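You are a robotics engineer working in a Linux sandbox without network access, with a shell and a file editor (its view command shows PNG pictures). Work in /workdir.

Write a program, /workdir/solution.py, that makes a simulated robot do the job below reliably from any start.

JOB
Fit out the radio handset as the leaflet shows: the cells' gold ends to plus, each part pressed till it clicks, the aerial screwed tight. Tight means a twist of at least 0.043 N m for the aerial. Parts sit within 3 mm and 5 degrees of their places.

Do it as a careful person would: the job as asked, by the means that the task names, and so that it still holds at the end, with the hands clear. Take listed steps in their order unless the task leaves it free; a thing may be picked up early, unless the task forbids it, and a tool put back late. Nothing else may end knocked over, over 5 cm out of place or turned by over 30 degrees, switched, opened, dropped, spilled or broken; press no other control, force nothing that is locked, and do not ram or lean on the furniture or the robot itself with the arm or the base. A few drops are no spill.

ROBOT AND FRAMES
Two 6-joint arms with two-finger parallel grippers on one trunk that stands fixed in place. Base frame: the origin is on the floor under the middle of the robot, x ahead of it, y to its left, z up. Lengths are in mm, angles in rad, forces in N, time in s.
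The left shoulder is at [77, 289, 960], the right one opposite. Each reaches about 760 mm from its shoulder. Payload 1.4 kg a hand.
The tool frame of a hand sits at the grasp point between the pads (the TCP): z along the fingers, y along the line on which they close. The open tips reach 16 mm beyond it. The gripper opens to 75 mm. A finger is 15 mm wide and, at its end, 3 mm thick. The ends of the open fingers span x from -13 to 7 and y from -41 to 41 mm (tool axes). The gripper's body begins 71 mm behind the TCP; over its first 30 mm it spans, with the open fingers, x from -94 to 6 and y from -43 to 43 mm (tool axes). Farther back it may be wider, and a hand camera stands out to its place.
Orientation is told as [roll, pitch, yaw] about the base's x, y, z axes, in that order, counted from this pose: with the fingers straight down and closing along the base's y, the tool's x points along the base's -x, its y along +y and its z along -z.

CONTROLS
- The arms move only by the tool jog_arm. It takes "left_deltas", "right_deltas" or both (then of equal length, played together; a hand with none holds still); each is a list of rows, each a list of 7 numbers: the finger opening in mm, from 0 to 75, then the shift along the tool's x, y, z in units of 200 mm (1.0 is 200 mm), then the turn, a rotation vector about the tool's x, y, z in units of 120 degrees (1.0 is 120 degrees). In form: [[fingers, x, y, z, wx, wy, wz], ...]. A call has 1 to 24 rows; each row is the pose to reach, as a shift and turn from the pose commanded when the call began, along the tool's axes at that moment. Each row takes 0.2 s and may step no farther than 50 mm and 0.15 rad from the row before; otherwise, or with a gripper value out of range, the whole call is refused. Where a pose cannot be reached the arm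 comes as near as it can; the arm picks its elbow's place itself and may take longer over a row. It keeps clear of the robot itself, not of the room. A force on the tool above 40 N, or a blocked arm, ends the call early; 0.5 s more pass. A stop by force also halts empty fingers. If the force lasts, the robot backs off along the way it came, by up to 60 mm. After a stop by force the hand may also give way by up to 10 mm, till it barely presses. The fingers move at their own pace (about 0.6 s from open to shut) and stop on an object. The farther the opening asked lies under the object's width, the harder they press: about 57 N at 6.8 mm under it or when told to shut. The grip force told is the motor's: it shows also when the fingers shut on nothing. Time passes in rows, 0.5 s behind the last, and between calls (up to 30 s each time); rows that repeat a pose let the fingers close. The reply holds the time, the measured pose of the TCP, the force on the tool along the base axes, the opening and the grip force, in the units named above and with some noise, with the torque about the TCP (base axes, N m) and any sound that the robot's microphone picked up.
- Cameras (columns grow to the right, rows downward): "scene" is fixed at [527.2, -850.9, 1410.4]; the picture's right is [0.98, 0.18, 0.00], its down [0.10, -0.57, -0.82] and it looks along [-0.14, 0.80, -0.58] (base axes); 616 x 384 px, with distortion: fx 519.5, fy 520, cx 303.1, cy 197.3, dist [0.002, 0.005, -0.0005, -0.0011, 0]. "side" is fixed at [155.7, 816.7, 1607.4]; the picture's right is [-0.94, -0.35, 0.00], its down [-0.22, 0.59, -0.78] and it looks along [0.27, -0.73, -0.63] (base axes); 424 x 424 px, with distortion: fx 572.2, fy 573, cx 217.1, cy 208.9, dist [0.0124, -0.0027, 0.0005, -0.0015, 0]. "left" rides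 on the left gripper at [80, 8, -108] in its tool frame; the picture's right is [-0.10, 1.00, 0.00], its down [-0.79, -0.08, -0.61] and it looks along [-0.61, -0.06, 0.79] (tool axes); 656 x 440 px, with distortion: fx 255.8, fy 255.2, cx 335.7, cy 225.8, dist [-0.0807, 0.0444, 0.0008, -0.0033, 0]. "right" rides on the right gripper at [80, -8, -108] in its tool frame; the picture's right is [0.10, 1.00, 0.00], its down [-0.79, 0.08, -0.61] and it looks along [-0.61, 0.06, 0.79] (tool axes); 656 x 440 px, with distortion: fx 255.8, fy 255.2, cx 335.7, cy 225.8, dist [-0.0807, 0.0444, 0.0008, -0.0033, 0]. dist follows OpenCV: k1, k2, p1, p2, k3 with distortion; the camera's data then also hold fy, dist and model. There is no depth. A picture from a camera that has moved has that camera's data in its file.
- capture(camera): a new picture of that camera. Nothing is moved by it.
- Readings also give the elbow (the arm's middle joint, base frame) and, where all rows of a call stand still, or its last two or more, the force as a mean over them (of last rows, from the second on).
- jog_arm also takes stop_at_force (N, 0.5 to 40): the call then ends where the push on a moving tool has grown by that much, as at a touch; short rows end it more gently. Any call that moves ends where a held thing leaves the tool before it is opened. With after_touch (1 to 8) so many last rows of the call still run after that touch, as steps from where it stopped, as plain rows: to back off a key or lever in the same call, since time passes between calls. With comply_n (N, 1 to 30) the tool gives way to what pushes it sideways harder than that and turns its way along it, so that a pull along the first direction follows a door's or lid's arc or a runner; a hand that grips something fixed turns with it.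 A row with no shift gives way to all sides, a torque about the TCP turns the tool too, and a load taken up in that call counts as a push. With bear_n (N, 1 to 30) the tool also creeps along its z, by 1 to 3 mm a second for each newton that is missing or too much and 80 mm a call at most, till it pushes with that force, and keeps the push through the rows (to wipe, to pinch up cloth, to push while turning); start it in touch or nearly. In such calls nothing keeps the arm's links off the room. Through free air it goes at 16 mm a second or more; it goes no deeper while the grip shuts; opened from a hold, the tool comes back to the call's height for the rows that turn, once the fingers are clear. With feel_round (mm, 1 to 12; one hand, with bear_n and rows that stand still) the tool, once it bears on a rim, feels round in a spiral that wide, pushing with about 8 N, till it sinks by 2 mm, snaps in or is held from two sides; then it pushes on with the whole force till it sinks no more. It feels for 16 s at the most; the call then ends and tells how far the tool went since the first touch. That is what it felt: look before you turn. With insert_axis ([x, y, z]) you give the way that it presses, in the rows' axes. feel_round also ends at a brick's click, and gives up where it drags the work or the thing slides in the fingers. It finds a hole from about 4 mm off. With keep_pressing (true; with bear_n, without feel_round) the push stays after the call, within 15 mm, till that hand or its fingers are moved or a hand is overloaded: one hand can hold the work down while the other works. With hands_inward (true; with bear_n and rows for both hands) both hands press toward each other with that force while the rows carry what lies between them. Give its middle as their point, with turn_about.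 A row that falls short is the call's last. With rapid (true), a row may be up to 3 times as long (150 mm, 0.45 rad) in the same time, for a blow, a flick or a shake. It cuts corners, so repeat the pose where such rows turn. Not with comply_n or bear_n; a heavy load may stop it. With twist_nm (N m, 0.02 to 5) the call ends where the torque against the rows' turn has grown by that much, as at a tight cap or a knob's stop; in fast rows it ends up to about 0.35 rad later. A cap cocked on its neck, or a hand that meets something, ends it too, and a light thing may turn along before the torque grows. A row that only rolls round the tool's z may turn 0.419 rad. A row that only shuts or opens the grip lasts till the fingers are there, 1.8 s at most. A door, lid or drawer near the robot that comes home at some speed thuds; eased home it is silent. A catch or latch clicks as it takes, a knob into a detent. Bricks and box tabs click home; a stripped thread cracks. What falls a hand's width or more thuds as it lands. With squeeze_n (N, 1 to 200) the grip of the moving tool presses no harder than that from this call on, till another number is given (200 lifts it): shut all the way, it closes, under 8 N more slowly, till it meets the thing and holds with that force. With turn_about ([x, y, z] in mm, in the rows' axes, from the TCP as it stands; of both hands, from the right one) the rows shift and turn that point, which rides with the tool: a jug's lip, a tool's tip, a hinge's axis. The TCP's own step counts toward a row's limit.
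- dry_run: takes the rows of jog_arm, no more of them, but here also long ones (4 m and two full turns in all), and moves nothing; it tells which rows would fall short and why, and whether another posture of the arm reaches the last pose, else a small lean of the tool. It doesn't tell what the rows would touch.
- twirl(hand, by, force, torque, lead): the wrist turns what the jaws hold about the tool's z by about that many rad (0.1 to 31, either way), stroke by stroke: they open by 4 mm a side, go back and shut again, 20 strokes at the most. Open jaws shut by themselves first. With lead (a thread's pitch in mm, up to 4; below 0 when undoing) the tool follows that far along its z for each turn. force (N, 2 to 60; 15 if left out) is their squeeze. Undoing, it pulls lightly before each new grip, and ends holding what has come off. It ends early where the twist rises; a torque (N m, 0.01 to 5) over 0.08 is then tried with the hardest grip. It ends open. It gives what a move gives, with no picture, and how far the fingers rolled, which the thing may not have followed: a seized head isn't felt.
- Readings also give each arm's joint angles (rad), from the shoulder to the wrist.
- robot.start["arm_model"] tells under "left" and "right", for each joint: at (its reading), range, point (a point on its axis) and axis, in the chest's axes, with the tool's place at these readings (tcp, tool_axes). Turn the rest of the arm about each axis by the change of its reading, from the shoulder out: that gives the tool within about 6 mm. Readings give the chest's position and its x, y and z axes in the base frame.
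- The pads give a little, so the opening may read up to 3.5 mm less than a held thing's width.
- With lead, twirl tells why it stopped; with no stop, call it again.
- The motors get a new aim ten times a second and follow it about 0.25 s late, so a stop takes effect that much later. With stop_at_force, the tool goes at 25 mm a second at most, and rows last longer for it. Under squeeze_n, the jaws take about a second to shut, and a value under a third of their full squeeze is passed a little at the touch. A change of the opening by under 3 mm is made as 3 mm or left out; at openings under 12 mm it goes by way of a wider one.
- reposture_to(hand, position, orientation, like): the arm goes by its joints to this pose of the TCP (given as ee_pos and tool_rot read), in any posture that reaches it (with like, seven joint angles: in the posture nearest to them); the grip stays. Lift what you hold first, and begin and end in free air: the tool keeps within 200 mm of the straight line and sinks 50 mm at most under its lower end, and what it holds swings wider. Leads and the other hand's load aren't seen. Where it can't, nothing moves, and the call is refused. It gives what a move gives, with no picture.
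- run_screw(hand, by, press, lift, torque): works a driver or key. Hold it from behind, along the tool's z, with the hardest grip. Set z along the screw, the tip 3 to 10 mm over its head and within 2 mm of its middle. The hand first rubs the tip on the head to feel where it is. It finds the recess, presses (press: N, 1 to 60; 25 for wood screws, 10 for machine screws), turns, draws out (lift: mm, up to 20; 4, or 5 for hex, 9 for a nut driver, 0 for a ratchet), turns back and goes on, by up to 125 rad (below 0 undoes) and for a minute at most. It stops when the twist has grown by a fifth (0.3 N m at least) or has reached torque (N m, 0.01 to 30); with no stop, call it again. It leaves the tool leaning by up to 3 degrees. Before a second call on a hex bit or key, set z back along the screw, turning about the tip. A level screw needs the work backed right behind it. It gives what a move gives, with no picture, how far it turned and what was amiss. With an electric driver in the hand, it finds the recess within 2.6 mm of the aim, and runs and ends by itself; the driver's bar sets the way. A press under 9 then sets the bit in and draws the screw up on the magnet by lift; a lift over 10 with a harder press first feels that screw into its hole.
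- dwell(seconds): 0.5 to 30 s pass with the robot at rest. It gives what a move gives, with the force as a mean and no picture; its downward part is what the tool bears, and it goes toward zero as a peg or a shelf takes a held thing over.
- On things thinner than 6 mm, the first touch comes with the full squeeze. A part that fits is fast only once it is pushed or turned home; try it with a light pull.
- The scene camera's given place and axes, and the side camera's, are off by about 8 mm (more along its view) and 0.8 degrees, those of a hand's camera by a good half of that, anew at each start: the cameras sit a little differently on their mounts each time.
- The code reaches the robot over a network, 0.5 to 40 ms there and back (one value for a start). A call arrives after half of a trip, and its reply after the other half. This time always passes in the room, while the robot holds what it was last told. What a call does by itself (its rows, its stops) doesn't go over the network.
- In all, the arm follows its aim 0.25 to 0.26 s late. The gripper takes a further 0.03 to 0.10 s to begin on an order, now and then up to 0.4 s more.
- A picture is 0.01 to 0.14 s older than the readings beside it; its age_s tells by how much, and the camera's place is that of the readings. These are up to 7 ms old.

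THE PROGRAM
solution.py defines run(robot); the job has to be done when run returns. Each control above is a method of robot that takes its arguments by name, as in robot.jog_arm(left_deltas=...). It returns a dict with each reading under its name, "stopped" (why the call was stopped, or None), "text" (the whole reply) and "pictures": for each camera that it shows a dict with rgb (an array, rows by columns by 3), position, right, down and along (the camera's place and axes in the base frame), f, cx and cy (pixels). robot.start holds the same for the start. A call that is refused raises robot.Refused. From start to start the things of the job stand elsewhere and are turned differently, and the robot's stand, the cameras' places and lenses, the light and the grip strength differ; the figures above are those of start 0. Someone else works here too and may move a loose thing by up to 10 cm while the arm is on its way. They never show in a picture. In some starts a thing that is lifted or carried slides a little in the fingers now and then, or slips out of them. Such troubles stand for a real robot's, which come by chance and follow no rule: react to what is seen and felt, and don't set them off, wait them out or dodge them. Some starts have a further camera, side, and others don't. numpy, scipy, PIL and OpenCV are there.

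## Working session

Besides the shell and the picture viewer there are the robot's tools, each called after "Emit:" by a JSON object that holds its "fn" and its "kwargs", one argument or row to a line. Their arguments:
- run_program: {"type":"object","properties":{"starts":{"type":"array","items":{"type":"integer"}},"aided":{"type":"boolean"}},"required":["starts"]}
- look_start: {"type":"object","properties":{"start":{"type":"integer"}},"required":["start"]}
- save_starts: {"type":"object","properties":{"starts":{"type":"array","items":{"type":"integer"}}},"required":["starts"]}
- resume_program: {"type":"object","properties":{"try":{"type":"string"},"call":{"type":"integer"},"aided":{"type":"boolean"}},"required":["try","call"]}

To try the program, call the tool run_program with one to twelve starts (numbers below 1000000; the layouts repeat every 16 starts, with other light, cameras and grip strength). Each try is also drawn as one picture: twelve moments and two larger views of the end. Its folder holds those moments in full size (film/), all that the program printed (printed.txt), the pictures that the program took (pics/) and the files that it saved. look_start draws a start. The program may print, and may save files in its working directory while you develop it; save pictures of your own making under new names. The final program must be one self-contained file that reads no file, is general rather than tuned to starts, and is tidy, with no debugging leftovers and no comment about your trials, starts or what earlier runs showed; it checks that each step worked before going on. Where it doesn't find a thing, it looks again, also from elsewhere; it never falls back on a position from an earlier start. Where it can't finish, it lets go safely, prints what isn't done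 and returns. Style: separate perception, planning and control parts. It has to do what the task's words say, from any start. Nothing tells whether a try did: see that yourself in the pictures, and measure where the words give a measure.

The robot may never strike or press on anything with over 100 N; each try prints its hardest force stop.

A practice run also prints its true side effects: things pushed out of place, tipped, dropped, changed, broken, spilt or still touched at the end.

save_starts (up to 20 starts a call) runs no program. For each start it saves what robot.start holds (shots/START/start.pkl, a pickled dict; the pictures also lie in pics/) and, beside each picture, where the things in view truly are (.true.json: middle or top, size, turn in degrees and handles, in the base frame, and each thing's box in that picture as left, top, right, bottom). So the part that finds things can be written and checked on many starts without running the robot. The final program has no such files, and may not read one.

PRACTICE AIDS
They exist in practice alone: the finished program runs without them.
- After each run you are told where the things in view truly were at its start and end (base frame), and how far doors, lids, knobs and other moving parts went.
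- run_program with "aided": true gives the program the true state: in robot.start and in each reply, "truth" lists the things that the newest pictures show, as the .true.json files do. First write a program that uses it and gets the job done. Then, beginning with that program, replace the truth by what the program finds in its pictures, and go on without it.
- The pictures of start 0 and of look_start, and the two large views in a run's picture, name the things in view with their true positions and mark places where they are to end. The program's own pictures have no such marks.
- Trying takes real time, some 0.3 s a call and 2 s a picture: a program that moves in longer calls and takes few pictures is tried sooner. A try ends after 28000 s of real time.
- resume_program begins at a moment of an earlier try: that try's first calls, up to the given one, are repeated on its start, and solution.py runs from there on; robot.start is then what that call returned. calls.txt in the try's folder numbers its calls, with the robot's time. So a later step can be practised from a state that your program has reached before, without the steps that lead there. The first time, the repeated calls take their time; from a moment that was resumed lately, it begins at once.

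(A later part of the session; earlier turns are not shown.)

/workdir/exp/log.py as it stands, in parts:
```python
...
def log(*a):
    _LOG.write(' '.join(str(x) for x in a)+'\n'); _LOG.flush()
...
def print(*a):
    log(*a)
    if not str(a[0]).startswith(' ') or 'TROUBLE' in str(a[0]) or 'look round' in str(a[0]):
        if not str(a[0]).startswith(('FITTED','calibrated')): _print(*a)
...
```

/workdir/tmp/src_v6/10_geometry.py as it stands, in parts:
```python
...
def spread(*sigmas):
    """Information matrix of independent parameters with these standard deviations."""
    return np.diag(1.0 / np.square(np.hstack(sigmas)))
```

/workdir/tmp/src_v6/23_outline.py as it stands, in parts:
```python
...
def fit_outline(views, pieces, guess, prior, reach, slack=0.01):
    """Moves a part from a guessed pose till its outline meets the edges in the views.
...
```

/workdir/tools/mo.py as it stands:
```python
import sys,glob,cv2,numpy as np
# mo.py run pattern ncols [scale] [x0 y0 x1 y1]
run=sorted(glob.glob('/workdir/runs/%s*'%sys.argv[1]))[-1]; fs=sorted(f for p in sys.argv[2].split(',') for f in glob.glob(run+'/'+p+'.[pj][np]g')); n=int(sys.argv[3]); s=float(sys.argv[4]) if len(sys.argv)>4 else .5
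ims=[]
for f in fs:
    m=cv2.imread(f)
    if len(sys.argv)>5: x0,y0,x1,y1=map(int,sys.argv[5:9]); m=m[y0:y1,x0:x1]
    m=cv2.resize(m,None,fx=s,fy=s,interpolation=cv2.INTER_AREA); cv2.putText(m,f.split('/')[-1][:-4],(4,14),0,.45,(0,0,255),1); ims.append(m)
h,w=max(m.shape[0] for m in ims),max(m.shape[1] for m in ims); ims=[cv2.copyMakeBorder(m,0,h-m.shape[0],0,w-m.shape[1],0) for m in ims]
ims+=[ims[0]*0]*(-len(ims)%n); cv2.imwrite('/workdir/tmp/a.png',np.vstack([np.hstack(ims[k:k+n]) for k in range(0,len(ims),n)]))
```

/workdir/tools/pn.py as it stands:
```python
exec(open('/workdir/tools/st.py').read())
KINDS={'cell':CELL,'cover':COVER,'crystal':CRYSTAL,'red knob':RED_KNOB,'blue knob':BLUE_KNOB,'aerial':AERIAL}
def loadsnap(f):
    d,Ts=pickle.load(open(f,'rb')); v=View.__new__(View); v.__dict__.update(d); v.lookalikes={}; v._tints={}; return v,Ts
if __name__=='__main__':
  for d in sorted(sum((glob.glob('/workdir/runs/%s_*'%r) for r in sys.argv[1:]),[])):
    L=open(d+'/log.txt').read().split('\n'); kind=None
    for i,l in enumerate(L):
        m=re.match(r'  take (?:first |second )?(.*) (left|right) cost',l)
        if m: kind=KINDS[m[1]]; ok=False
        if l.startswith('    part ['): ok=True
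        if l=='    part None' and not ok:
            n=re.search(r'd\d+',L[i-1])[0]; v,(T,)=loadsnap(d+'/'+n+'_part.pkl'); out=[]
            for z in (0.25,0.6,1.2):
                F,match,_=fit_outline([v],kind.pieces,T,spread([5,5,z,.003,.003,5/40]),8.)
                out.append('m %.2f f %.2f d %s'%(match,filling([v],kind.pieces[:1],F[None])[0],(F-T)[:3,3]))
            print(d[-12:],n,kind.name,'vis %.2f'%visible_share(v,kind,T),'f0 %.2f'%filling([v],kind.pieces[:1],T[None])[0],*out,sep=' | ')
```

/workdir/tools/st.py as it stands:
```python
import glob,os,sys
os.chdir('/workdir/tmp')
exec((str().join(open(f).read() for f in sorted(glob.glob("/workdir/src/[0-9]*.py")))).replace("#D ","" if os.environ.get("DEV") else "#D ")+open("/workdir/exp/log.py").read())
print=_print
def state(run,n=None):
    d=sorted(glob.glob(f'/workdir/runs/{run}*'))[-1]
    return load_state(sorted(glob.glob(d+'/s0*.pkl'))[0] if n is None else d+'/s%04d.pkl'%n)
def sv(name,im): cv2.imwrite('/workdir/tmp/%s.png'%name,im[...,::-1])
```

```bash
cd /workdir && python3 - <<'E'
import re,ast
for l in open('runs/054_start220/log.txt'):
    if l.startswith('   T '):
        t=ast.literal_eval(l[5:])
        print('   T',[{k:v for k,v in x.items() if k not in('size','box')} for x in t if 'blue' in x['name'] or 'handset' in x['name']])
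    else: print(l.rstrip()[:200])
E
python3 tools/mo.py 054_start220 'd00*' 2 0.6
```

```text
  deliver blue knob seat lean 30 [289.6  59.5 809.5] cost 1
      path gaps 40 25 37 | 25
      path lag [ 11 -26  14   8 -14  -9] 0.39
      fits [1.0, 0.84, 0.84, 0.84]
      [d001]
    held False [ 0.0 -0.1  0.0] [ 0.0 -0.1 -0.0] w 16.7
    handset moved [-0.0 -0.3  0.9 -0.0 -0.1  0.1]
   BELIEF knob [287.7  59.6 840.0] handset [343.2  84.0 740.8] -146.35 rel [ 59.7 -10.1  99.2] vision [59.3 -9.9 99.3]
   T [{'name': 'radio handset', 'centre': [344.0, 84.0, 767.0], 'yaw': -147.0, 'tilt': 0, 'foot_top_z': [740.0, 794.0]}, {'name': 'blue stick knob', 'centre': [291.0, 66.0, 844.0], 'yaw': 68.0, 'tilt': 0, 'foot_top_z': [834.0, 854.0]}]
      [d002]
      fits [0.97, 0.81, 0.81, 0.81]
      [d003]
    held False [ 0.0 -0.0 -0.1] [ 0.0 -0.1 -0.0] w 16.7
    handset moved [ 1.1 -0.5 -0.8 -0.1 -0.2 -0.1]
   BELIEF knob [291.6  55.0 809.5] handset [342.0  83.8 740.0] -146.41 rel [58.1 -3.7 69.3] vision [58.3 -3.7 69.2]
   T [{'name': 'radio handset', 'centre': [344.0, 84.0, 767.0], 'yaw': -147.0, 'tilt': 0, 'foot_top_z': [740.0, 794.0]}, {'name': 'blue stick knob', 'centre': [296.0, 62.0, 814.0], 'yaw': 68.0, 'tilt': 1, 'foot_top_z': [804.0, 824.0]}]
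      [d004]
        trim [-1.8  0.8] 5.5 [3, 4]
        trim [-1.2  0.7] 5.2 [3, 4]
        trim [-1.1 -0.1] 5.2 [3, 4]
        trim [-0.6 -0.2] 5.4 [3, 4]
        trim [-0.3  0.1] 5.5 [3, 4]
    trimmed [-0.8  3.0 15.5] [-0.5 -0.2 -0.1] [-0.5  1.1  0.1] w 16.7
    lowered [ 0.8 -1.4  6.3] [-2.1 -0.7 -0.1] [-1.1  0.5  0.2] w 16.7
    sunk [ 2.9 -1.9  4.1] [-2.3 -0.7 -0.4] [-0.7  1.9 11.0] w 16.7
    try [0.0 0.0] sight [0.8 0.6] height 4.1
   BELIEF [284.6  57.2 798.4]
   T [{'name': 'radio handset', 'centre': [344.0, 84.0, 767.0], 'yaw': -147.0, 'tilt': 0, 'foot_top_z': [740.0, 794.0]}, {'name': 'blue stick knob', 'centre': [290.0, 65.0, 804.0], 'yaw': 68.0, 'tilt': 2, 'foot_top_z': [794.0, 814.0]}]
```

View /workdir/tmp/a.png

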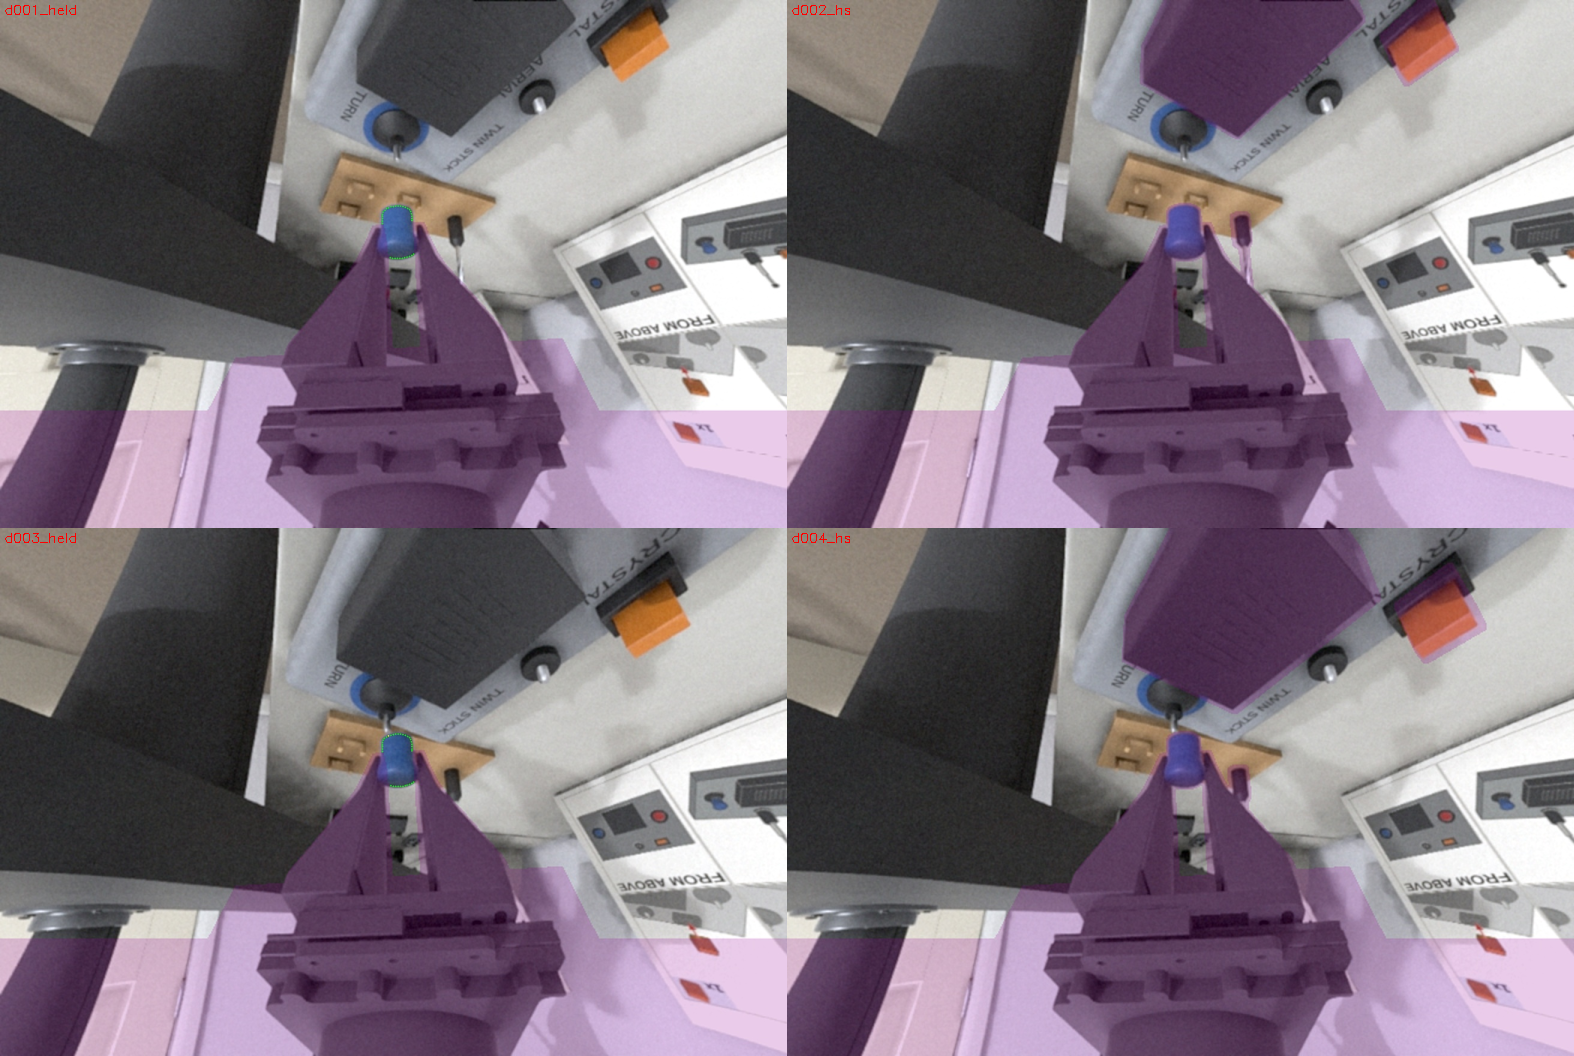

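```bash
cd /workdir && cat src/26_parts.py; cat tools/sw.py
```

```text
# ======================================================================================
# Perception: the loose parts. A part's frame lies at its middle, turned like the handset's
# when the part is in its seat.
# ======================================================================================

class Kind:
    """A sort of thing: its convex, coloured pieces and the ways it can rest on a level top."""

    def __init__(self, name, pieces, rests, axis=None):
        self.name, self.pieces, self.axis = name, pieces, axis
        self.solids = [points for _, points in pieces]
        self.points = np.vstack(self.solids)
        self.half = np.abs(self.points).max(0)
        self.rests = [shift(z=-apply(T, self.points)[:, 2].min()) @ T for T in rests]

    def foot(self, T):
        return apply(T, self.points)[..., 2].min(-1)


def lying(points):
    return points[:, [2, 0, 1]]


def knob(colour):
    return Kind(colour + " knob", [(colour, lathe((-10.1, 7.2), (9.0, 7.2))),
                                   (colour, lathe((4.9, 8.75), (9.3, 8.75), (10.1, 7.95)))],
                [np.eye(4), turn(X, np.pi), turn(X, np.pi / 2 - 0.1)], Z)


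CELL = Kind("cell", [("green", lying(lathe((-24.5, 7), (8, 7)))), ("gold", lying(lathe((8, 7), (24.5, 7))))],
            [np.eye(4)], X)
COVER = Kind("cover", [("black", block((-32.4, 32.4), (-26.9, 26.9), (-11.25, 11.25)))], [np.eye(4)])
CRYSTAL = Kind("crystal", [("orange", block((-8, 8), (-4, 4), (-12, 12)))],
               [turn(X, np.pi / 2), np.eye(4), turn(Y, np.pi / 2)])
RED_KNOB, BLUE_KNOB = knob("red"), knob("blue")
AERIAL = Kind("aerial", [("dark", lathe((-50, 7.25), (-23.3, 7.25), (-18, 2.8))),
                         ("dark", lathe((44.3, 3.3), (49, 3.3), (50, 2.3))), (None, lathe((-18, 2.4), (44, 2.4)))],
              [np.eye(4), turn(X, np.pi / 2 + 0.055)], Z)
HOLDER = Kind("holder", [("wood", block((-38, 38), (-75, 75), (-4, 4)))], [np.eye(4)])


def showing(view, colour, points):
    """For each point 1 where the view shows this colour, 0 where another, NaN where nothing."""
    pixels = view.project(points).reshape(-1, 2)
    inside = view.inside(pixels)
    columns, rows = np.int32(np.where(inside[:, None], pixels + 0.5, 0)).T
    seen = inside & (view.blind_to(colour)[rows, columns] == 0)
    return np.where(seen, view.mask(colour)[rows, columns] / 255, np.nan).reshape(points.shape[:-1])


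def mean_seen(values, axis):
    """Mean of the values that are not NaN, taken lower where they are few."""
    return np.nansum(values, axis) / (np.isfinite(values).sum(axis) + 0.3)


def blob_spots(views, piece, table):
    """Places where the views agree on a patch as coloured and as large as a piece."""
    colour, points = piece
    sizes = np.sort(np.ptp(points, axis=0))
    least, most = 0.3 * sizes[0] * sizes[1], 2.6 * sizes[1] * sizes[2]
    heights, tracks = table + np.arange(2.0, 70.0, 3.0), []
    for view in views:
        _, _, stats, middles = cv2.connectedComponentsWithStats(view.mask(colour) & ~view.blind_to(colour))
        areas, middles = stats[1:, 4][stats[1:, 4] > 15], middles[1:][stats[1:, 4] > 15]
        if len(areas):
            track = np.stack([view.on_level(middles, height) for height in heights], 1)
            local = apply(inverse(view.pose), track[:, 3])
            areas = areas * local[:, 2] ** 3 / np.linalg.norm(local, axis=1) / view.focal.prod()
            tracks += list(track[(areas > least) & (areas < most) & (np.linalg.norm(local, axis=1) < 700)])
    if not tracks:
        return []
    tracks = np.array(tracks)
    agreed = mean_seen(np.array([showing(view, colour, tracks) for view in views]), 0)
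    weights = (agreed >= agreed.max(1, keepdims=True) - 0.03) * np.exp(-(heights - table) / 30)
    places = (tracks * weights[..., None]).sum(1) / weights.sum(1, keepdims=True)
    places, spots = places[agreed.max(1) > 0.55], []
    while len(places):
        near = np.linalg.norm(places[:, None] - places, axis=-1) < 6 + 0.25 * sizes[2]
        group = near[near.sum(1).argmax()]
        spots.append(np.median(places[group], 0))
        places = places[~group]
    return spots


def clear_views(views, kind, T, count=8):
    """The nearest views in which most of a thing at pose T would show."""
    points = apply(T, kind.points)
    views = [view for view in views if np.isfinite(showing(view, kind.pieces[0][0], points)).mean() > 0.6]
    return sorted(views, key=lambda view: np.linalg.norm(view.pose[:3, 3] - T[:3, 3]))[:count]


def filling(views, pieces, poses):
    """How well the pieces' colours fill their shapes at each of these poses."""
    shares = []
    for colour, points in filter(operator.itemgetter(0), pieces):
        points = points[::max(1, len(points) // 12)]
        inner = np.vstack([points.mean(0) + share * (points - points.mean(0)) for share in (0.4, 0.8)])
        shares.append(mean_seen(np.array([showing(view, colour, apply(poses, inner)) for view in views]), (0, 2)))
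    return 0.5 * (np.mean(shares, 0) + np.min(shares, 0))


def settled(kind, T, levels):
    """The nearest pose in which the thing rests on one of these levels, if there is one nearby."""
    for rest, level in itertools.product(kind.rests, levels):
        up, wanted = T[2, :3], rest[2, :3]
        if kind.axis is None:
            wanted = np.abs(wanted) * np.where(up < 0, -1, 1)
        else:
            along = wanted @ kind.axis
            wanted = along * kind.axis + np.sqrt(max(1 - along ** 2, 0)) * unit(up - (up @ kind.axis) * kind.axis)
        if up @ wanted > np.cos(0.13) and T[2, 3] - level - rest[2, 3] < 4:
            level_pose = T @ turn(np.cross(wanted, up), 1.0)
            level_pose[2, 3] = level + rest[2, 3]
            return level_pose
    return None


def refine_part(views, kind, guess, levels):
    """Fits a part that lies about at the guessed pose. Returns its pose and how well it matched."""
    views, reach = clear_views(views, kind, guess), max(6.0, 0.25 * kind.half[:2].max())
    if not views:
        return guess, 0.0
    T, met, _ = fit_outline(views, kind.pieces, guess, spread([reach, reach, 2.0], [0.05, 0.05, 0.3]), reach, 1.0)
    level_pose = settled(kind, T, levels)
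    if level_pose is not None:
        T, met, _ = fit_outline(views, kind.pieces, level_pose, spread([3, 3, 0.3], [0.003, 0.003, 0.1]), 3.0, 1.0)
    return T, met * min(1.0, filling(views, kind.pieces, T[None])[0] / 0.75)


def guesses(views, kind, spot, rest, levels):
    """The likeliest poses of a thing that rests in a given way with its first piece near a spot."""
    upright = kind.axis is not None and abs(rest[2, :3] @ kind.axis) > 0.9
    turns = turn(Z, np.linspace(0, 2 * np.pi, 1 if upright else 36, endpoint=False))
    turned = pose(position=spot) @ turns @ pose(rest[:3, :3]) @ pose(position=-kind.pieces[0][1].mean(0))
    lifts = np.array(levels) - kind.foot(turned[0])
    for lift in [*lifts[(lifts > -12) & (lifts < 14)], *[0.0] * int(lifts.max() < -3)]:
        poses = pose(position=block((-3, 0, 3), (-3, 0, 3), (lift,)))[:, None] @ turned
        fills = filling(views, kind.pieces, poses.reshape(-1, 4, 4)).reshape(poses.shape[:2])
        best = fills.max(0).argmax()
        for k in [best, (best + 9) % 36] if kind.axis is None else [best]:
            if fills[:, k].max() > max(0.45, fills.max() - 0.15):
                yield poses[fills[:, k].argmax(), k]


def find_parts(views, kind, levels, least=0.45):
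    """Poses of all things of a kind in the views, the best match first; levels start with the table's."""
    found = []
    for spot in blob_spots(views, kind.pieces[0], levels[0]):
        near = clear_views(views, kind, pose(position=spot))
        for index, rest in enumerate(kind.rests if near else ()):
            fits = [refine_part(views, kind, guess, levels) for guess in guesses(near, kind, spot, rest, levels)]
            found += [(T, met - 0.04 * (index > 0)) for T, met in fits]
    return distinct(found, least)


def find_fallen_aerial(views, levels, level_at, least):
    """As find_parts, for an aerial that lies or leans: its base and its tip are dark spots so far apart."""
    base_piece, tip_piece = AERIAL.pieces[:2]
    base_height, tip_height, found = base_piece[1][:, 2].mean(), tip_piece[1][:, 2].mean(), []
    for base, tip in itertools.product(*(blob_spots(views, piece, levels[0]) for piece in (base_piece, tip_piece))):
        way = tip - np.append(base[:2], level_at(base) + AERIAL.half[0])
        if abs(np.linalg.norm(way) - (tip_height - base_height)) < 14:
            lying = turn(unit(np.cross(Z, way)), np.arccos(unit(way)[2]))
            found.append(refine_part(views, AERIAL, pose(position=tip) @ lying @ shift(z=-tip_height), levels))
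    return distinct(found, least)


def distinct(found, least):
    """Of poses with their matches those that match well enough and are not the same as a better one."""
    kept = []
    for T, met in sorted(found, key=lambda fit: -fit[1]):
        if met > least and all(np.linalg.norm((T - other)[:3, 3]) > 13 for other, _ in kept):
            kept.append((T, met))
    return kept


def visible_share(view, kind, T):
    """How much of a part at pose T the view would show."""
    colour, points = kind.pieces[0]
    points = np.vstack([points, (points + points.mean(0)) / 2])
    return np.isfinite(showing(view, colour, apply(T, points))).mean()


def spot_part(view, kind, rough, doubt):
    """The pose of a part that rests within doubt mm of a rough pose, from one near view; None if it is not there."""
    T, match, _ = fit_outline([view], kind.pieces, rough, spread([doubt, doubt, 0.25, 0.003, 0.003, doubt / 40]),
                              2 + 1.2 * doubt)
    seen = visible_share(view, kind, T) > 0.55 and match + 0.4 * filling([view], kind.pieces[:1], T[None])[0] > 0.65
    return T if seen else None


def fit_held_part(view, kind, held, slides):
    """How well a held part fits the view, its pose, and whether it has slipped. It is taken to sit about at held
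    unless it fits far better after a slide in these directions or a swing between the pads."""
    play = np.diag(np.square([0.6, 0.4, 0.6, 0.01, 0.015, 0.01]))
    slips = np.array([np.append(2.5 * slide * (1, 0, 1), np.zeros(3)) for slide in slides]
                     + [0.05 * np.append(np.cross(Y, held[:3, 3] - 10 * Z), Y)])
    T, match, _ = fit_outline([view], kind.pieces, held, np.linalg.inv(play), 2.0)
    fits = [(match, T, False)]
    for reach in (3.0, 7.0, 12.0):
        T, match, _ = fit_outline([view], kind.pieces, held, np.linalg.inv(play + slips.T @ slips), reach)
        fits.append((match - 0.15 - 0.01 * np.linalg.norm((T - held)[:3, 3]), T, True))
    #D log("      fits", [round(float(f[0]), 2) for f in fits])
    return max(fits, key=operator.itemgetter(0))


def spot_held_part(view, mount, kind, held, slides):
    """A held part's pose in the tool frame, and whether it has slipped; None if it does not show."""
    match, T, slipped = fit_held_part(view.placed(mount), kind, held, slides)
    return (T, slipped) if match > 0.35 else None


def find_held_part(view, mount, kind, held, down):
    """The pose in the tool frame of a part that has slid far down between the pads; None if it does not show."""
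    view, pad = view.placed(mount), np.array([0.0, 0.0, TIP - 6])
    slid = pose(position=np.arange(0, 2 * kind.half.max(), 3.0)[:, None] * unit(down * (1, 0, 1))) @ held
    swings = pose(position=pad) @ turn(Y, np.radians(np.arange(-45, 46, 3))) @ pose(position=-pad)
    poses = (swings[:, None] @ slid).reshape(-1, 4, 4)
    fills = filling([view], kind.pieces[:1], poses) + 0.3 * filling([view], kind.pieces, poses)
    match, T, _ = max((fit_held_part(view, kind, guess, [down]) for guess in poses[np.argsort(-fills)[:6]]),
                      key=operator.itemgetter(0))
    return T if match > 0.45 else None


import sys,json
_n=__name__; __name__='x'
exec(open('/workdir/tools/pn.py').read())
def survey_views(d):
    b=load_state(sorted(glob.glob(d+'/s0*.pkl'))[0]); V=[]
    for side in SIDES:
        m=b.models[side]
        for f in sorted(glob.glob(d+'/pics/*_%s.png'%side))[1:15]:
            v=View(dict(json.load(open(f[:-3]+'json')),rgb=cv2.imread(f)[...,::-1]),np.median(b.arms[side].whites,0))
            q=backward(side,v.pose@inverse(m.told_mount)); v.pose=m.camera(q,np.zeros(6)); v.hidden=hand_mask(v,m.mount,75.); V.append(v)
    return b,V
if _n=='__main__':
  for d in sorted(sum((glob.glob('/workdir/runs/%s*'%r) for r in sys.argv[1:]),[])):
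    b,V=survey_views(d); w=b.world; out=''; t0=time.time()
    for k in (CELL,COVER,CRYSTAL,RED_KNOB,BLUE_KNOB,AERIAL,HOLDER):
        old=[p.pose for p in w.parts if p.kind is k] or [w.holder]; f=find_parts(V,k,w.levels,0.3); out+=' |'+k.name[:3]
        for j,(T,met) in enumerate(f[:len(old)+1]):
            dd=min([np.linalg.norm((T-o)[:3,3]) for o in old if o is not None]+[99]); out+=' %.2f'%met+(('(%.1f)'%dd if dd>1.5 else '') if j<len(old) else 'x')
    print(d[-4:],'%.0fs'%(time.time()-t0),out,flush=True)
```

```bash
cd /workdir && cat > tools/tri.py <<'E'
import sys,json
_n=__name__; __name__='x'
exec(open('/workdir/tools/pn.py').read())
rows=[]
for d in sorted(sum((glob.glob('/workdir/runs/%s*'%r) for r in sys.argv[1:]),[])):
    L=open(d+'/log.txt').read().split('\n'); cur=None
    for i,l in enumerate(L):
        m=re.match(r'  take (?:first |second )?(.*) (left|right) cost \S+ lean (\S+) skew (\S+).*\[(.*)\]',l)
        if m: cur=dict(d=d,kind=KINDS[m[1]],side=m[2],lean=float(m[3]),at=np.array(m[5].split(),float),snaps=[],h=[],dl=None); rows.append(cur)
        if cur and l.startswith('    part ['): cur['snaps'].append(re.search(r'd\d+',L[i-1])[0])
        m=re.match(r'  deliver .* (seat|relay) lean (\S+)',l)
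        if cur and m: cur['dl']=m[1],float(m[2])
        m=re.match(r'    try .* height (\S+)',l)
        if cur and m: cur['h'].append(float(m[1]))
out=[]
for r in rows:
    if len(r['snaps'])<2 or not r['h']: continue
    S=[loadsnap(r['d']+'/'+n+'_part.pkl') for n in r['snaps']]; V=[v for v,_ in S]; T=S[-1][1][0]
    F,match,I=fit_outline([V[0],V[-1]],r['kind'].pieces,T,spread([20,20,20,.003,.003,.1]),6.,0.01)
    G,match,I=fit_outline([V[-1]],r['kind'].pieces,T,spread([20,20,20,.003,.003,.1]),3.,0.01)
    out.append((r['kind'].name[-4:],r['d'][-12:],r['side'][0],r['lean'],r['dl'][1],r['at'][:2],round(F[2,3]-T[2,3],1),round(G[2,3]-T[2,3],1),r['h'][:3]+r['h'][3:][-1:]))
for o in sorted(out,key=lambda o:(o[0],o[6])): print(*o)
E
python3 tools/tri.py 052 053 047_start60 049 | grep knob
```

```text
knob 052_start217 l 0.0 -0.0 [508.6  78.5] -6.6 -0.9 [0.3]
knob 053_start222 l 8.0 8.0 [528.4 244.6] -5.9 0.1 [0.4]
knob /049_start33 l -7.0 -8.0 [386.7 287.6] -3.5 1.0 [0.9]
knob 052_start208 r 8.0 8.0 [329.9  29.5] -3.0 -0.3 [10.3, 1.9]
knob /049_start37 r 23.0 23.0 [432.8  85.5] -2.8 0.7 [-0.2]
knob /049_start34 r 8.0 7.0 [362.5  64.1] -2.7 0.9 [1.4]
knob 052_start210 r 8.0 7.0 [371.4  -3.9] -2.7 2.0 [0.9]
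knob 053_start221 l 7.0 7.0 [341.8  67.7] -2.7 0.5 [9.5, 1.6]
knob /049_start39 l 8.0 7.0 [391.9 257.0] -2.6 0.1 [1.1]
knob 049_start118 l 22.0 22.0 [433.4 197.4] -2.4 0.4 [9.1, 9.5, 1.1]
knob 052_start210 r 30.0 30.0 [445.1 167.8] -2.3 -1.3 [0.6]
knob /049_start48 r 0.0 -0.0 [329.9  29.6] -2.1 -0.5 [1.5]
knob 053_start219 l 8.0 8.0 [339.0 -54.3] -2.0 1.8 [0.4]
knob /049_start37 r 22.0 23.0 [349.2 -50.2] -1.9 -0.1 [8.7, 0.2]
knob /049_start33 l 8.0 7.0 [541.3 309.2] -1.7 0.1 [-0.1]
knob /049_start36 l -0.0 -0.0 [493.8 206.4] -1.7 0.8 [0.7]
knob 053_start226 r 7.0 7.0 [359.8  64.4] -1.7 1.3 [1.2]
knob /049_start39 l -7.0 -7.0 [430.4 163.1] -1.6 1.9 [1.3]
knob 052_start213 l 22.0 22.0 [431.8  85.4] -1.6 -2.2 [9.7, 1.6]
knob 052_start208 r 30.0 30.0 [362.2 153.7] -1.5 -2.7 [3.2, 2.6]
knob 052_start215 l 0.0 0.0 [393.8 256.5] -1.4 1.3 [9.9, 1.5]
knob /049_start40 r 23.0 23.0 [547.9 -36.1] -1.3 -0.5 [8.6, 0.5]
knob 052_start213 r 22.0 23.0 [348.2 -49.8] -1.1 -0.6 [0.5]
knob /049_start48 r 30.0 30.0 [362.2 153.8] -1.0 -1.7 [1.7]
knob 052_start215 l -8.0 -7.0 [431.7 162.6] -0.8 0.2 [1.4]
knob 052_start217 r 30.0 31.0 [399.2 133.1] -0.8 -1.5 [1.3]
knob 053_start218 l 23.0 22.0 [419.5 125.7] -0.8 -0.9 [1.5]
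knob 052_start212 l 8.0 7.0 [494.0 206.6] -0.7 0.1 [0.8]
knob 053_start221 l 8.0 8.0 [497.5 253.5] -0.7 0.7 [0.9]
knob /049_start34 r 30.0 30.0 [447.5 167.5] -0.6 -1.8 [0.3]
knob 049_start134 l 22.0 22.0 [434.5 197.1] -0.5 -0.7 [9.2, 1.3]
knob 053_start222 l 22.0 22.0 [441.5 133.3] -0.3 -0.6 [1.2]
knob 053_start227 l -0.0 -0.0 [559.6 219.9] -0.3 1.6 [-0.3]
knob 053_start230 l -15.0 -15.0 [433.2 197.3] -0.3 1.9 [1.3]
knob 052_start209 l -8.0 -8.0 [387.1 287.2] -0.2 -1.1 [9.0, 9.1, 9.3, 1.0]
knob 052_start214 l 38.0 38.0 [ 490.7 -165.0] -0.1 -1.7 [-0.1]
knob /049_start86 l -15.0 -15.0 [433.4 197.8] 0.1 1.6 [9.4, 1.2]
knob 053_start220 l 0.0 0.0 [536.3 144.7] 0.1 4.4 [6.4, -1.7]
knob 052_start216 r 23.0 23.0 [547.4 -36.5] 0.2 0.1 [1.2]
knob 053_start223 l 30.0 30.0 [390.0 267.6] 0.2 -2.2 [0.5]
knob 053_start226 r 30.0 30.0 [444.8 167.5] 0.3 -1.7 [0.4]
knob 053_start218 r 23.0 23.0 [392.0  59.4] 0.4 -0.7 [0.2]
knob 053_start230 l 37.0 38.0 [ 490.4 -165.0] 0.4 -1.7 [0.2]
knob 049_start118 l 38.0 38.0 [ 490.5 -164.8] 0.6 -0.9 [0.8]
knob 052_start216 l -7.0 -7.0 [521.6 108.6] 0.6 1.8 [0.1]
knob /047_start60 l 0.0 0.0 [389.0 -29.6] 0.8 1.6 [0.0]
knob 053_start227 l 38.0 38.0 [656.3 172.3] 0.9 -0.3 [0.1]
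knob /049_start86 l 38.0 38.0 [ 490.2 -164.7] 1.0 -0.2 [-0.6]
knob 049_start134 l 37.0 38.0 [ 491.4 -165.0] 1.2 -0.7 [-0.0]
knob 052_start211 l 38.0 39.0 [655.6 172.0] 1.2 0.0 [0.4]
knob /049_start40 l -7.0 -8.0 [522.2 109.3] 1.3 4.0 [0.6]
knob 052_start214 l -15.0 -15.0 [433.3 197.3] 1.5 0.5 [8.9, 9.1, 1.3]
knob /047_start60 l 30.0 30.0 [617.6  82.1] 1.8 0.9 [5.9, 5.9, 5.8, 5.7]
knob 053_start219 l 23.0 23.0 [579.0  87.4] 1.8 2.4 [7.7, -0.1]
knob 052_start211 l -0.0 -0.0 [559.2 219.9] 2.1 3.4 [8.2, -0.1]
knob 053_start223 l 0.0 -0.0 [404.7 184.9] 2.1 1.2 [1.1]
knob 053_start228 l 0.0 0.0 [496.0 205.6] 2.5 0.5 [0.8]
knob 053_start228 l 30.0 30.0 [661.2 226.3] 2.9 0.9 [6.5, 2.7]
knob 052_start212 l 30.0 30.0 [660.6 226.4] 3.0 0.7 [6.5, 1.8]
knob /049_start36 l 30.0 31.0 [660.2 227.2] 3.3 0.0 [2.5]
knob 053_start220 l 30.0 30.0 [620.3  83.3] 4.4 3.2 [4.2]
knob 052_start209 l -0.0 -0.0 [541.8 308.5] 5.6 1.5 [0.6]
knob /047_start60 l 0.0 0.0 [535.6 143.3] 8.2 1.3 [-0.1]
```

```bash
cd /workdir && cat src/10_geometry.py | sed -n 60,162p; cat > tools/hz.py <<'E'
import glob,re,sys,numpy as np
np.set_printoptions(precision=1,suppress=True,linewidth=200)
rows=[]
for d in sorted(sum((glob.glob('/workdir/runs/%s*'%r) for r in sys.argv[1:]),[])):
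    try: L=open(d+'/log.txt').read().split('\n')
    except OSError: continue
    cur=None; H=None
    for i,l in enumerate(L):
        m=re.match(r'calibrated .*?\[(.*?)\]',l)
        if m: H=np.array(m[1].split(),float)
        m=re.match(r'  take (?:first |second )?(.*) (left|right) cost \S+ lean (\S+) skew (\S+).*\[(.*)\]',l)
        if m and H is not None: cur=dict(d=d[-12:],kind=m[1],side=m[2],lean=float(m[3]),at=np.array(m[5].split(),float),c=[],h=[],H=H); rows.append(cur)
        if cur and l.startswith('    part ['): cur['c'].append(np.array(l.split('[')[1][:-1].split(),float)[:2])
        m=re.match(r'    try .* height (\S+)',l)
        if cur and m: cur['h'].append(float(m[1]))
out=[]
for r in rows:
    if 'knob' not in r['kind'] or not r['h']: continue
    B=np.array([77,289*(1 if r['side']=='left' else -1)]); R=np.linalg.norm(r['at'][:2]-B); RH=np.linalg.norm(r['H'][:2]-B); u=(r['at'][:2]-B)/R
    out.append((round(R-RH),round(R),r['d'],r['side'][0],r['lean'],round(np.sum(r['c'],0)@u,1),r['h'][:2]))
for o in sorted(out): print(*o)
E
python3 tools/hz.py 04 05 | awk '$1>60'
```

```text
    return np.asarray(points, float) @ np.swapaxes(T[..., :3, :3], -1, -2) + offset


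def blend(start, end, fractions):
    """Poses along the straight way from start to end."""
    fractions = np.asarray(fractions, float)
    turning = untwist(inverse(start) @ end)[3:]
    way = start @ turn(turning, fractions)
    way[..., :3, 3] = start[:3, 3] + fractions[..., None] * (end - start)[:3, 3]
    return way


def tilt_of(T):
    """Angle between a pose's z axis and the upright."""
    return np.arccos(np.clip(T[..., 2, 2], -1.0, 1.0))


def heading_of(T):
    return np.arctan2(T[..., 1, 0], T[..., 0, 0])


def link_poses(side, q):
    """Frames of the six joints and of the tool."""
    sign, q = SIDES[side], np.moveaxis(np.asarray(q, float), -1, 0)
    steps = (pose(position=ARM_BASE * (1, sign, 1)) @ turn(-sign * Z, q[0]),
             shift(x=SHOULDER) @ turn(Y, q[1]),
             shift(z=UPPER_ARM) @ turn(Y, q[2] - np.pi / 2),
             shift(FOREARM[0], 0.0, FOREARM[1]) @ turn(Y, q[3]),
             shift(x=WRIST) @ turn(sign * Z, q[4] - np.pi / 2),
             turn(-sign * X, q[5]),
             shift(HAND[0], 0.0, -HAND[1]) @ turn(Y, np.pi / 2))
    return list(itertools.accumulate(steps, np.matmul))


def forward(side, q):
    return link_poses(side, q)[-1]


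def jacobian(side, q):
    """Shift and turn of the tool (base axes) for each joint."""
    sign, frames = SIDES[side], link_poses(side, q)
    axes = np.stack([f[..., :3, :3] @ a for f, a in zip(frames, (-sign * Z, Y, Y, Y, sign * Z, -sign * X))], -2)
    levers = np.stack([frames[-1][..., :3, 3] - f[..., :3, 3] for f in frames[:6]], -2)
    return np.swapaxes(np.concatenate([np.cross(axes, levers), axes], -1), -1, -2)


def backward(side, T):
    """Elbow-up joint angles for tool poses; NaN where they are out of reach."""
    sign, x, z = SIDES[side], T[..., :3, 0], T[..., :3, 2]
    wrist = T[..., :3, 3] - HAND[1] * x - HAND[0] * z - ARM_BASE * (1, sign, 1)
    azimuth = np.arctan2(wrist[..., 1], wrist[..., 0])
    out = unit(wrist * (1, 1, 0))
    across = np.cross(Z, out)
    pitch = np.arctan2(-z[..., 2], (z * out).sum(-1))
    along = np.cos(pitch)[..., None] * out - np.sin(pitch)[..., None] * Z
    knuckle = wrist - WRIST * along
    radius, height, forearm = (knuckle * out).sum(-1) - SHOULDER, knuckle[..., 2], np.hypot(*FOREARM)
    cosine = (radius ** 2 + height ** 2 - UPPER_ARM ** 2 - forearm ** 2) / (2 * UPPER_ARM * forearm)
    bend = np.arccos(np.where(np.abs(cosine) <= 1, cosine, np.nan))
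    lean = np.arctan2(radius, height) - np.arctan2(forearm * np.sin(bend), UPPER_ARM + forearm * np.cos(bend))
    elbow = bend + np.arctan2(FOREARM[1], FOREARM[0])
    under = np.cross(across, along)
    roll = np.arctan2((np.cross(under, x) * z).sum(-1), (under * x).sum(-1))
    swing = np.arcsin(np.clip((z * across).sum(-1), -1, 1))
    return np.stack([-sign * azimuth, lean, elbow, pitch - lean - elbow + np.pi / 2,
                     np.pi / 2 + sign * swing, -sign * roll], -1)


def read_motors(side, T, q):
    """The joint angles that best agree with both the reading T of the tool's pose and their own, coarser reading q."""
    weights = np.repeat([1 / 0.1, 1 / 0.0005], 3)
    slopes, now = weights[:, None] * jacobian(side, q), forward(side, q)
    errors = weights * np.append((T - now)[:3, 3], untwist(T @ inverse(now))[3:])
    return q + np.linalg.solve(slopes.T @ slopes + spread([0.001] * 6), slopes.T @ errors)


def joint_room(q):
    """Distance of the nearest joint from its limit; -1 where there is no posture."""
    return np.nan_to_num(np.minimum(q - JOINT_LOW, JOINT_HIGH - q).min(-1), nan=-1.0)


def robust_fit(residuals, start, steps, prior, rounds=4):
    """Gauss-Newton fit that discounts outliers.

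    residuals maps a batch of parameter vectors to errors in standard deviations, prior is the
    information on the parameters' being zero. Returns the parameters, the information that the
    errors gave on them, and the last errors."""
    x, steps = np.array(start, float), np.asarray(steps, float)
    for _ in range(rounds):
        errors = residuals(x + np.vstack([np.zeros(len(x)), np.diag(steps)]))
        slopes = (errors[1:] - errors[0]) / steps[:, None]
        scale = max(2.0, 2.0 * np.median(np.abs(errors[0])))
        weighted = slopes / (1 + (errors[0] / scale) ** 2)
        information = weighted @ slopes.T
        x -= np.linalg.solve(information + prior, weighted @ errors[0] + prior @ x)
    return x, information, residuals(x[None])[0]


def spread(*sigmas):
    """Information matrix of independent parameters with these standard deviations."""
    return np.diag(1.0 / np.square(np.hstack(sigmas)))


86 586 /047_start20 l 30.0 4.4 [2.9]
86 586 /049_start36 l 30.0 4.6 [2.5]
86 587 052_start212 l 30.0 3.9 [6.5, 1.8]
86 588 053_start228 l 30.0 3.4 [6.5, 2.7]
111 446 /047_start60 l 0.0 -2.8 [0.0]
128 534 /041_start11 l 22.0 1.2 [-0.1]
130 541 /048_start27 l 22.0 0.5 [8.0, -0.1]
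130 541 053_start219 l 23.0 1.5 [7.7, -0.1]
134 587 /043_start18 r 30.0 0.0 [0.3]
134 588 /049_start34 r 30.0 0.1 [0.3]
134 614 /048_start70 l 38.0 3.6 [7.4, 0.3]
134 614 /049_start86 l 38.0 4.9 [-0.6]
134 614 048_start102 l 38.0 4.2 [-0.6]
134 614 049_start118 l 38.0 3.4 [0.8]
134 614 053_start230 l 37.0 1.6 [0.2]
134 615 049_start134 l 37.0 3.3 [-0.0]
135 586 053_start226 r 30.0 -0.0 [0.4]
135 587 052_start210 r 30.0 -0.1 [0.6]
135 614 052_start214 l 38.0 1.2 [-0.1]
145 481 053_start220 l 0.0 5.3 [6.4, -1.7]
145 482 /044_start44 l 0.0 5.1 [6.9, 6.6]
146 481 /047_start60 l 0.0 5.6 [-0.1]
149 590 052_start211 l 38.0 3.0 [0.4]
149 591 /044_start35 l 38.0 4.2 [-0.5]
150 591 053_start227 l 38.0 2.8 [0.1]
244 579 /047_start60 l 30.0 8.7 [5.9, 5.9]
245 581 053_start220 l 30.0 10.8 [4.2]
```

```bash
cd /workdir && sed -n 1,59p src/10_geometry.py; ls shots | tr '\n' ' '; ls shots/12 shots/12/pics; head -c 700 shots/12/pics/000_scene.true.json; echo; ls runs/053_start220/pics | head -70 | tr '\n' ' '; cat runs/053_start220/pics/$(ls runs/053_start220/pics | grep 'left.json' | sed -n 3p); head -c 1500 tools/calz.py
```

```text
# ======================================================================================
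# Geometry and kinematics. Poses are 4 x 4 matrices in mm; most helpers take batches.
# ======================================================================================

X, Y, Z = np.eye(3)
FINGERS_DOWN = np.diag([-1.0, 1.0, -1.0])
SIDES = {"left": 1, "right": -1}
JOINT_LOW = np.array([-2.58, -1.535, 0.55, -1.535, 0.035, -2.059])
JOINT_HIGH = np.array([3.01, 2.059, 3.054, 1.535, 3.106, 2.059])
ARM_BASE = np.array([60.0, 300.0, 960.0])
SHOULDER, UPPER_ARM, FOREARM, WRIST, HAND = 20.0, 264.0, (245.0, 60.0), 74.0, (166.3, 44.0)


def unit(v):
    return v / np.maximum(np.linalg.norm(v, axis=-1, keepdims=True), 1e-12)


def pose(rotation=np.eye(3), position=(0.0, 0.0, 0.0)):
    rotation, position = np.asarray(rotation, float), np.asarray(position, float)
    out = np.zeros(np.broadcast_shapes(rotation.shape[:-2], position.shape[:-1]) + (4, 4))
    out[..., :3, :3], out[..., :3, 3], out[..., 3, 3] = rotation, position, 1.0
    return out


def shift(x=0.0, y=0.0, z=0.0):
    return pose(position=np.stack(np.broadcast_arrays(x, y, z), -1))


def turn(axis, angle):
    """Pose that turns about an axis through the origin."""
    vector = np.asarray(axis, float) * np.asarray(angle, float)[..., None]
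    matrix = Rotation.from_rotvec(vector.reshape(-1, 3)).as_matrix()
    return pose(matrix.reshape(vector.shape[:-1] + (3, 3)))


def about(point, angle):
    """Pose that turns about the upright through a point."""
    return pose(position=point) @ turn(Z, angle) @ pose(position=-point)


def twist(v):
    """Pose from three shifts and a rotation vector."""
    v = np.asarray(v, float)
    return pose(position=v[..., :3]) @ turn(v[..., 3:], 1.0)


def untwist(T):
    vector = Rotation.from_matrix(T[..., :3, :3].reshape(-1, 3, 3)).as_rotvec()
    return np.concatenate([T[..., :3, 3], vector.reshape(T.shape[:-2] + (3,))], -1)


def inverse(T):
    back = np.swapaxes(T[..., :3, :3], -1, -2)
    return pose(back, -(back @ T[..., :3, 3:])[..., 0])


def apply(T, points):
    """Points (... x 3) under one pose, or points (n x 3) under a batch of poses."""
    offset = T[:3, 3] if T.ndim == 2 else T[..., None, :3, 3]
0 1 10 11 12 13 14 15 2 3 4 5 6 7 8 9 shots/12:
pics
start.pkl

shots/12/pics:
000_left.json
000_left.png
000_left.true.json
000_right.json
000_right.png
000_right.true.json
000_scene.json
000_scene.png
000_scene.true.json
000_side.json
000_side.png
000_side.true.json
{"time_s": 0.0, "things": [{"name": "radio handset", "centre": [345.0, 84.0, 767.0], "size": [170.0, 112.0, 54.0], "yaw": -147.0, "tilt": 0, "foot_top_z": [740.0, 794.0], "box": [246, 229, 329, 306]}, {"name": "green cell", "centre": [466.0, -96.0, 747.0], "size": [50.0, 14.0, 14.0], "yaw": 112.0, "tilt": 90, "foot_top_z": [740.0, 754.0], "box": [386, 247, 414, 256]}, {"name": "green cell", "centre": [300.0, -202.0, 747.0], "size": [50.0, 14.0, 14.0], "yaw": -60.0, "tilt": 0, "foot_top_z": [740.0, 754.0], "box": [433, 324, 467, 337]}, {"name": "cell cover", "centre": [521.0, 26.0, 752.0], "size": [65.0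, 54.0, 23.0], "yaw": -53.0, "tilt": 0, "foot_top_z": [740.0, 763.0], "box": [323, 205, 365
000_left.json 000_left.png 000_right.json 000_right.png 000_scene.json 000_scene.png 000_side.json 000_side.png 009_right.json 009_right.png 011_right.json 011_right.png 013_right.json 013_right.png 016_right.json 016_right.png 018_right.json 018_right.png 020_right.json 020_right.png 027_left.json 027_left.png 029_left.json 029_left.png 032_left.json 032_left.png 034_left.json 034_left.png 036_left.json 036_left.png 039_left.json 039_left.png 045_left.json 045_left.png 048_left.json 048_left.png 050_left.json 050_left.png 053_left.json 053_left.png 055_left.json 055_left.png 058_left.json 058_left.png 060_left.json 060_left.png 063_left.json 063_left.png 073_right.json 073_right.png 076_right.json 076_right.png 078_right.json 078_right.png 081_right.json 081_right.png 083_right.json 083_right.png 087_right.json 087_right.png 089_right.json 089_right.png 092_right.json 092_right.png 097_right.json 097_right.png 1000_right.json 1000_right.png 1002_right.json 1002_right.png {"position": [279.6, 177.0, 1057.0], "right": [0.0986, 0.9948, 0.0266], "down": [0.6163, -0.082, 0.7832], "along": [0.7813, -0.0608, -0.6212], "f": 255.8, "cx": 335.7, "cy": 225.8, "fy": 255.2, "dist": [-0.0807, 0.0444, 0.0008, -0.0033, 0], "model": "radial", "age_s": 0.025}exec(open('/workdir/tools/caly.py').read())
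def fit2(run,side,comp,hs=0.5,upto=999,show=True,sig0=None,extra=()):
    if run=='041_start0': upto=min(upto,60)
    d=D[run]; rows=data(run,side,upto); c,yaw=d['truth']; Ht=shift(c[0],c[1],740)@turn(Z,np.radians(yaw))
    W=np.array([weigher(r[5],[0.3 if r[0]<28 else 1.0]*3+[0.001 if r[0]<28 else .003]*3) for r in rows]); M=np.array([r[2] for r in rows]); Dr=np.array([r[3] for r in rows]); C=np.array([r[4] for r in rows])
    J=jacobian(side,M)
    def res(xs):
        xs=xs[:,None]; m=ArmModel(side,d['told'][side],xs[...,4:22]); H=pose(position=xs[...,:3])@Ht@turn(Z,xs[...,3])
        cam=m.base@forward(side,m.joints(M,Dr)+comp(J,m.zeros,xs[...,22:],M))@m.mount
        e=W@untwist(inverse(H@C)@cam)[...,None]
        tool,inf=d['fingers'][side]; f=untwist(pose(position=-tool[:3, 3]) @ inverse(pose(tool[:3, :3]) @ m.mount))@weigher(inf,[0.15]*3+[0.003]*3).T
        return np.hstack([e.reshape(len(xs),-1),f.reshape(len(xs),-1)])
    sig=np.array([hs]*3+[0.01 if hs<1 else 0.2]+(sig0 or ArmModel.DOUBTS)+list(extra))
    x,I,e=robust_fit(res,0*sig,1e-4*sig,spread(sig),15)
    cost=(4*np.log1p(e**2/4)).sum(),((x/sig)**2).sum()
    if show: print(run[9:],side[0],len(rows),'z',np.degrees(x[4:10]),'b',x[16:19],np.degrees(x[19:21]),x[22:],*(['H',x[:3]] if hs>1 else []),'cost %.0f+%.0f'%cost)
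    return x,cost
def damped(k,lam,cols,src=(0,0,0,1,1,1)):
    def comp(J,z,ex,M):
        Jp=J[:,:3]; Ja=Jp*np.array(cols)
        G=np.array(cols)[:
```

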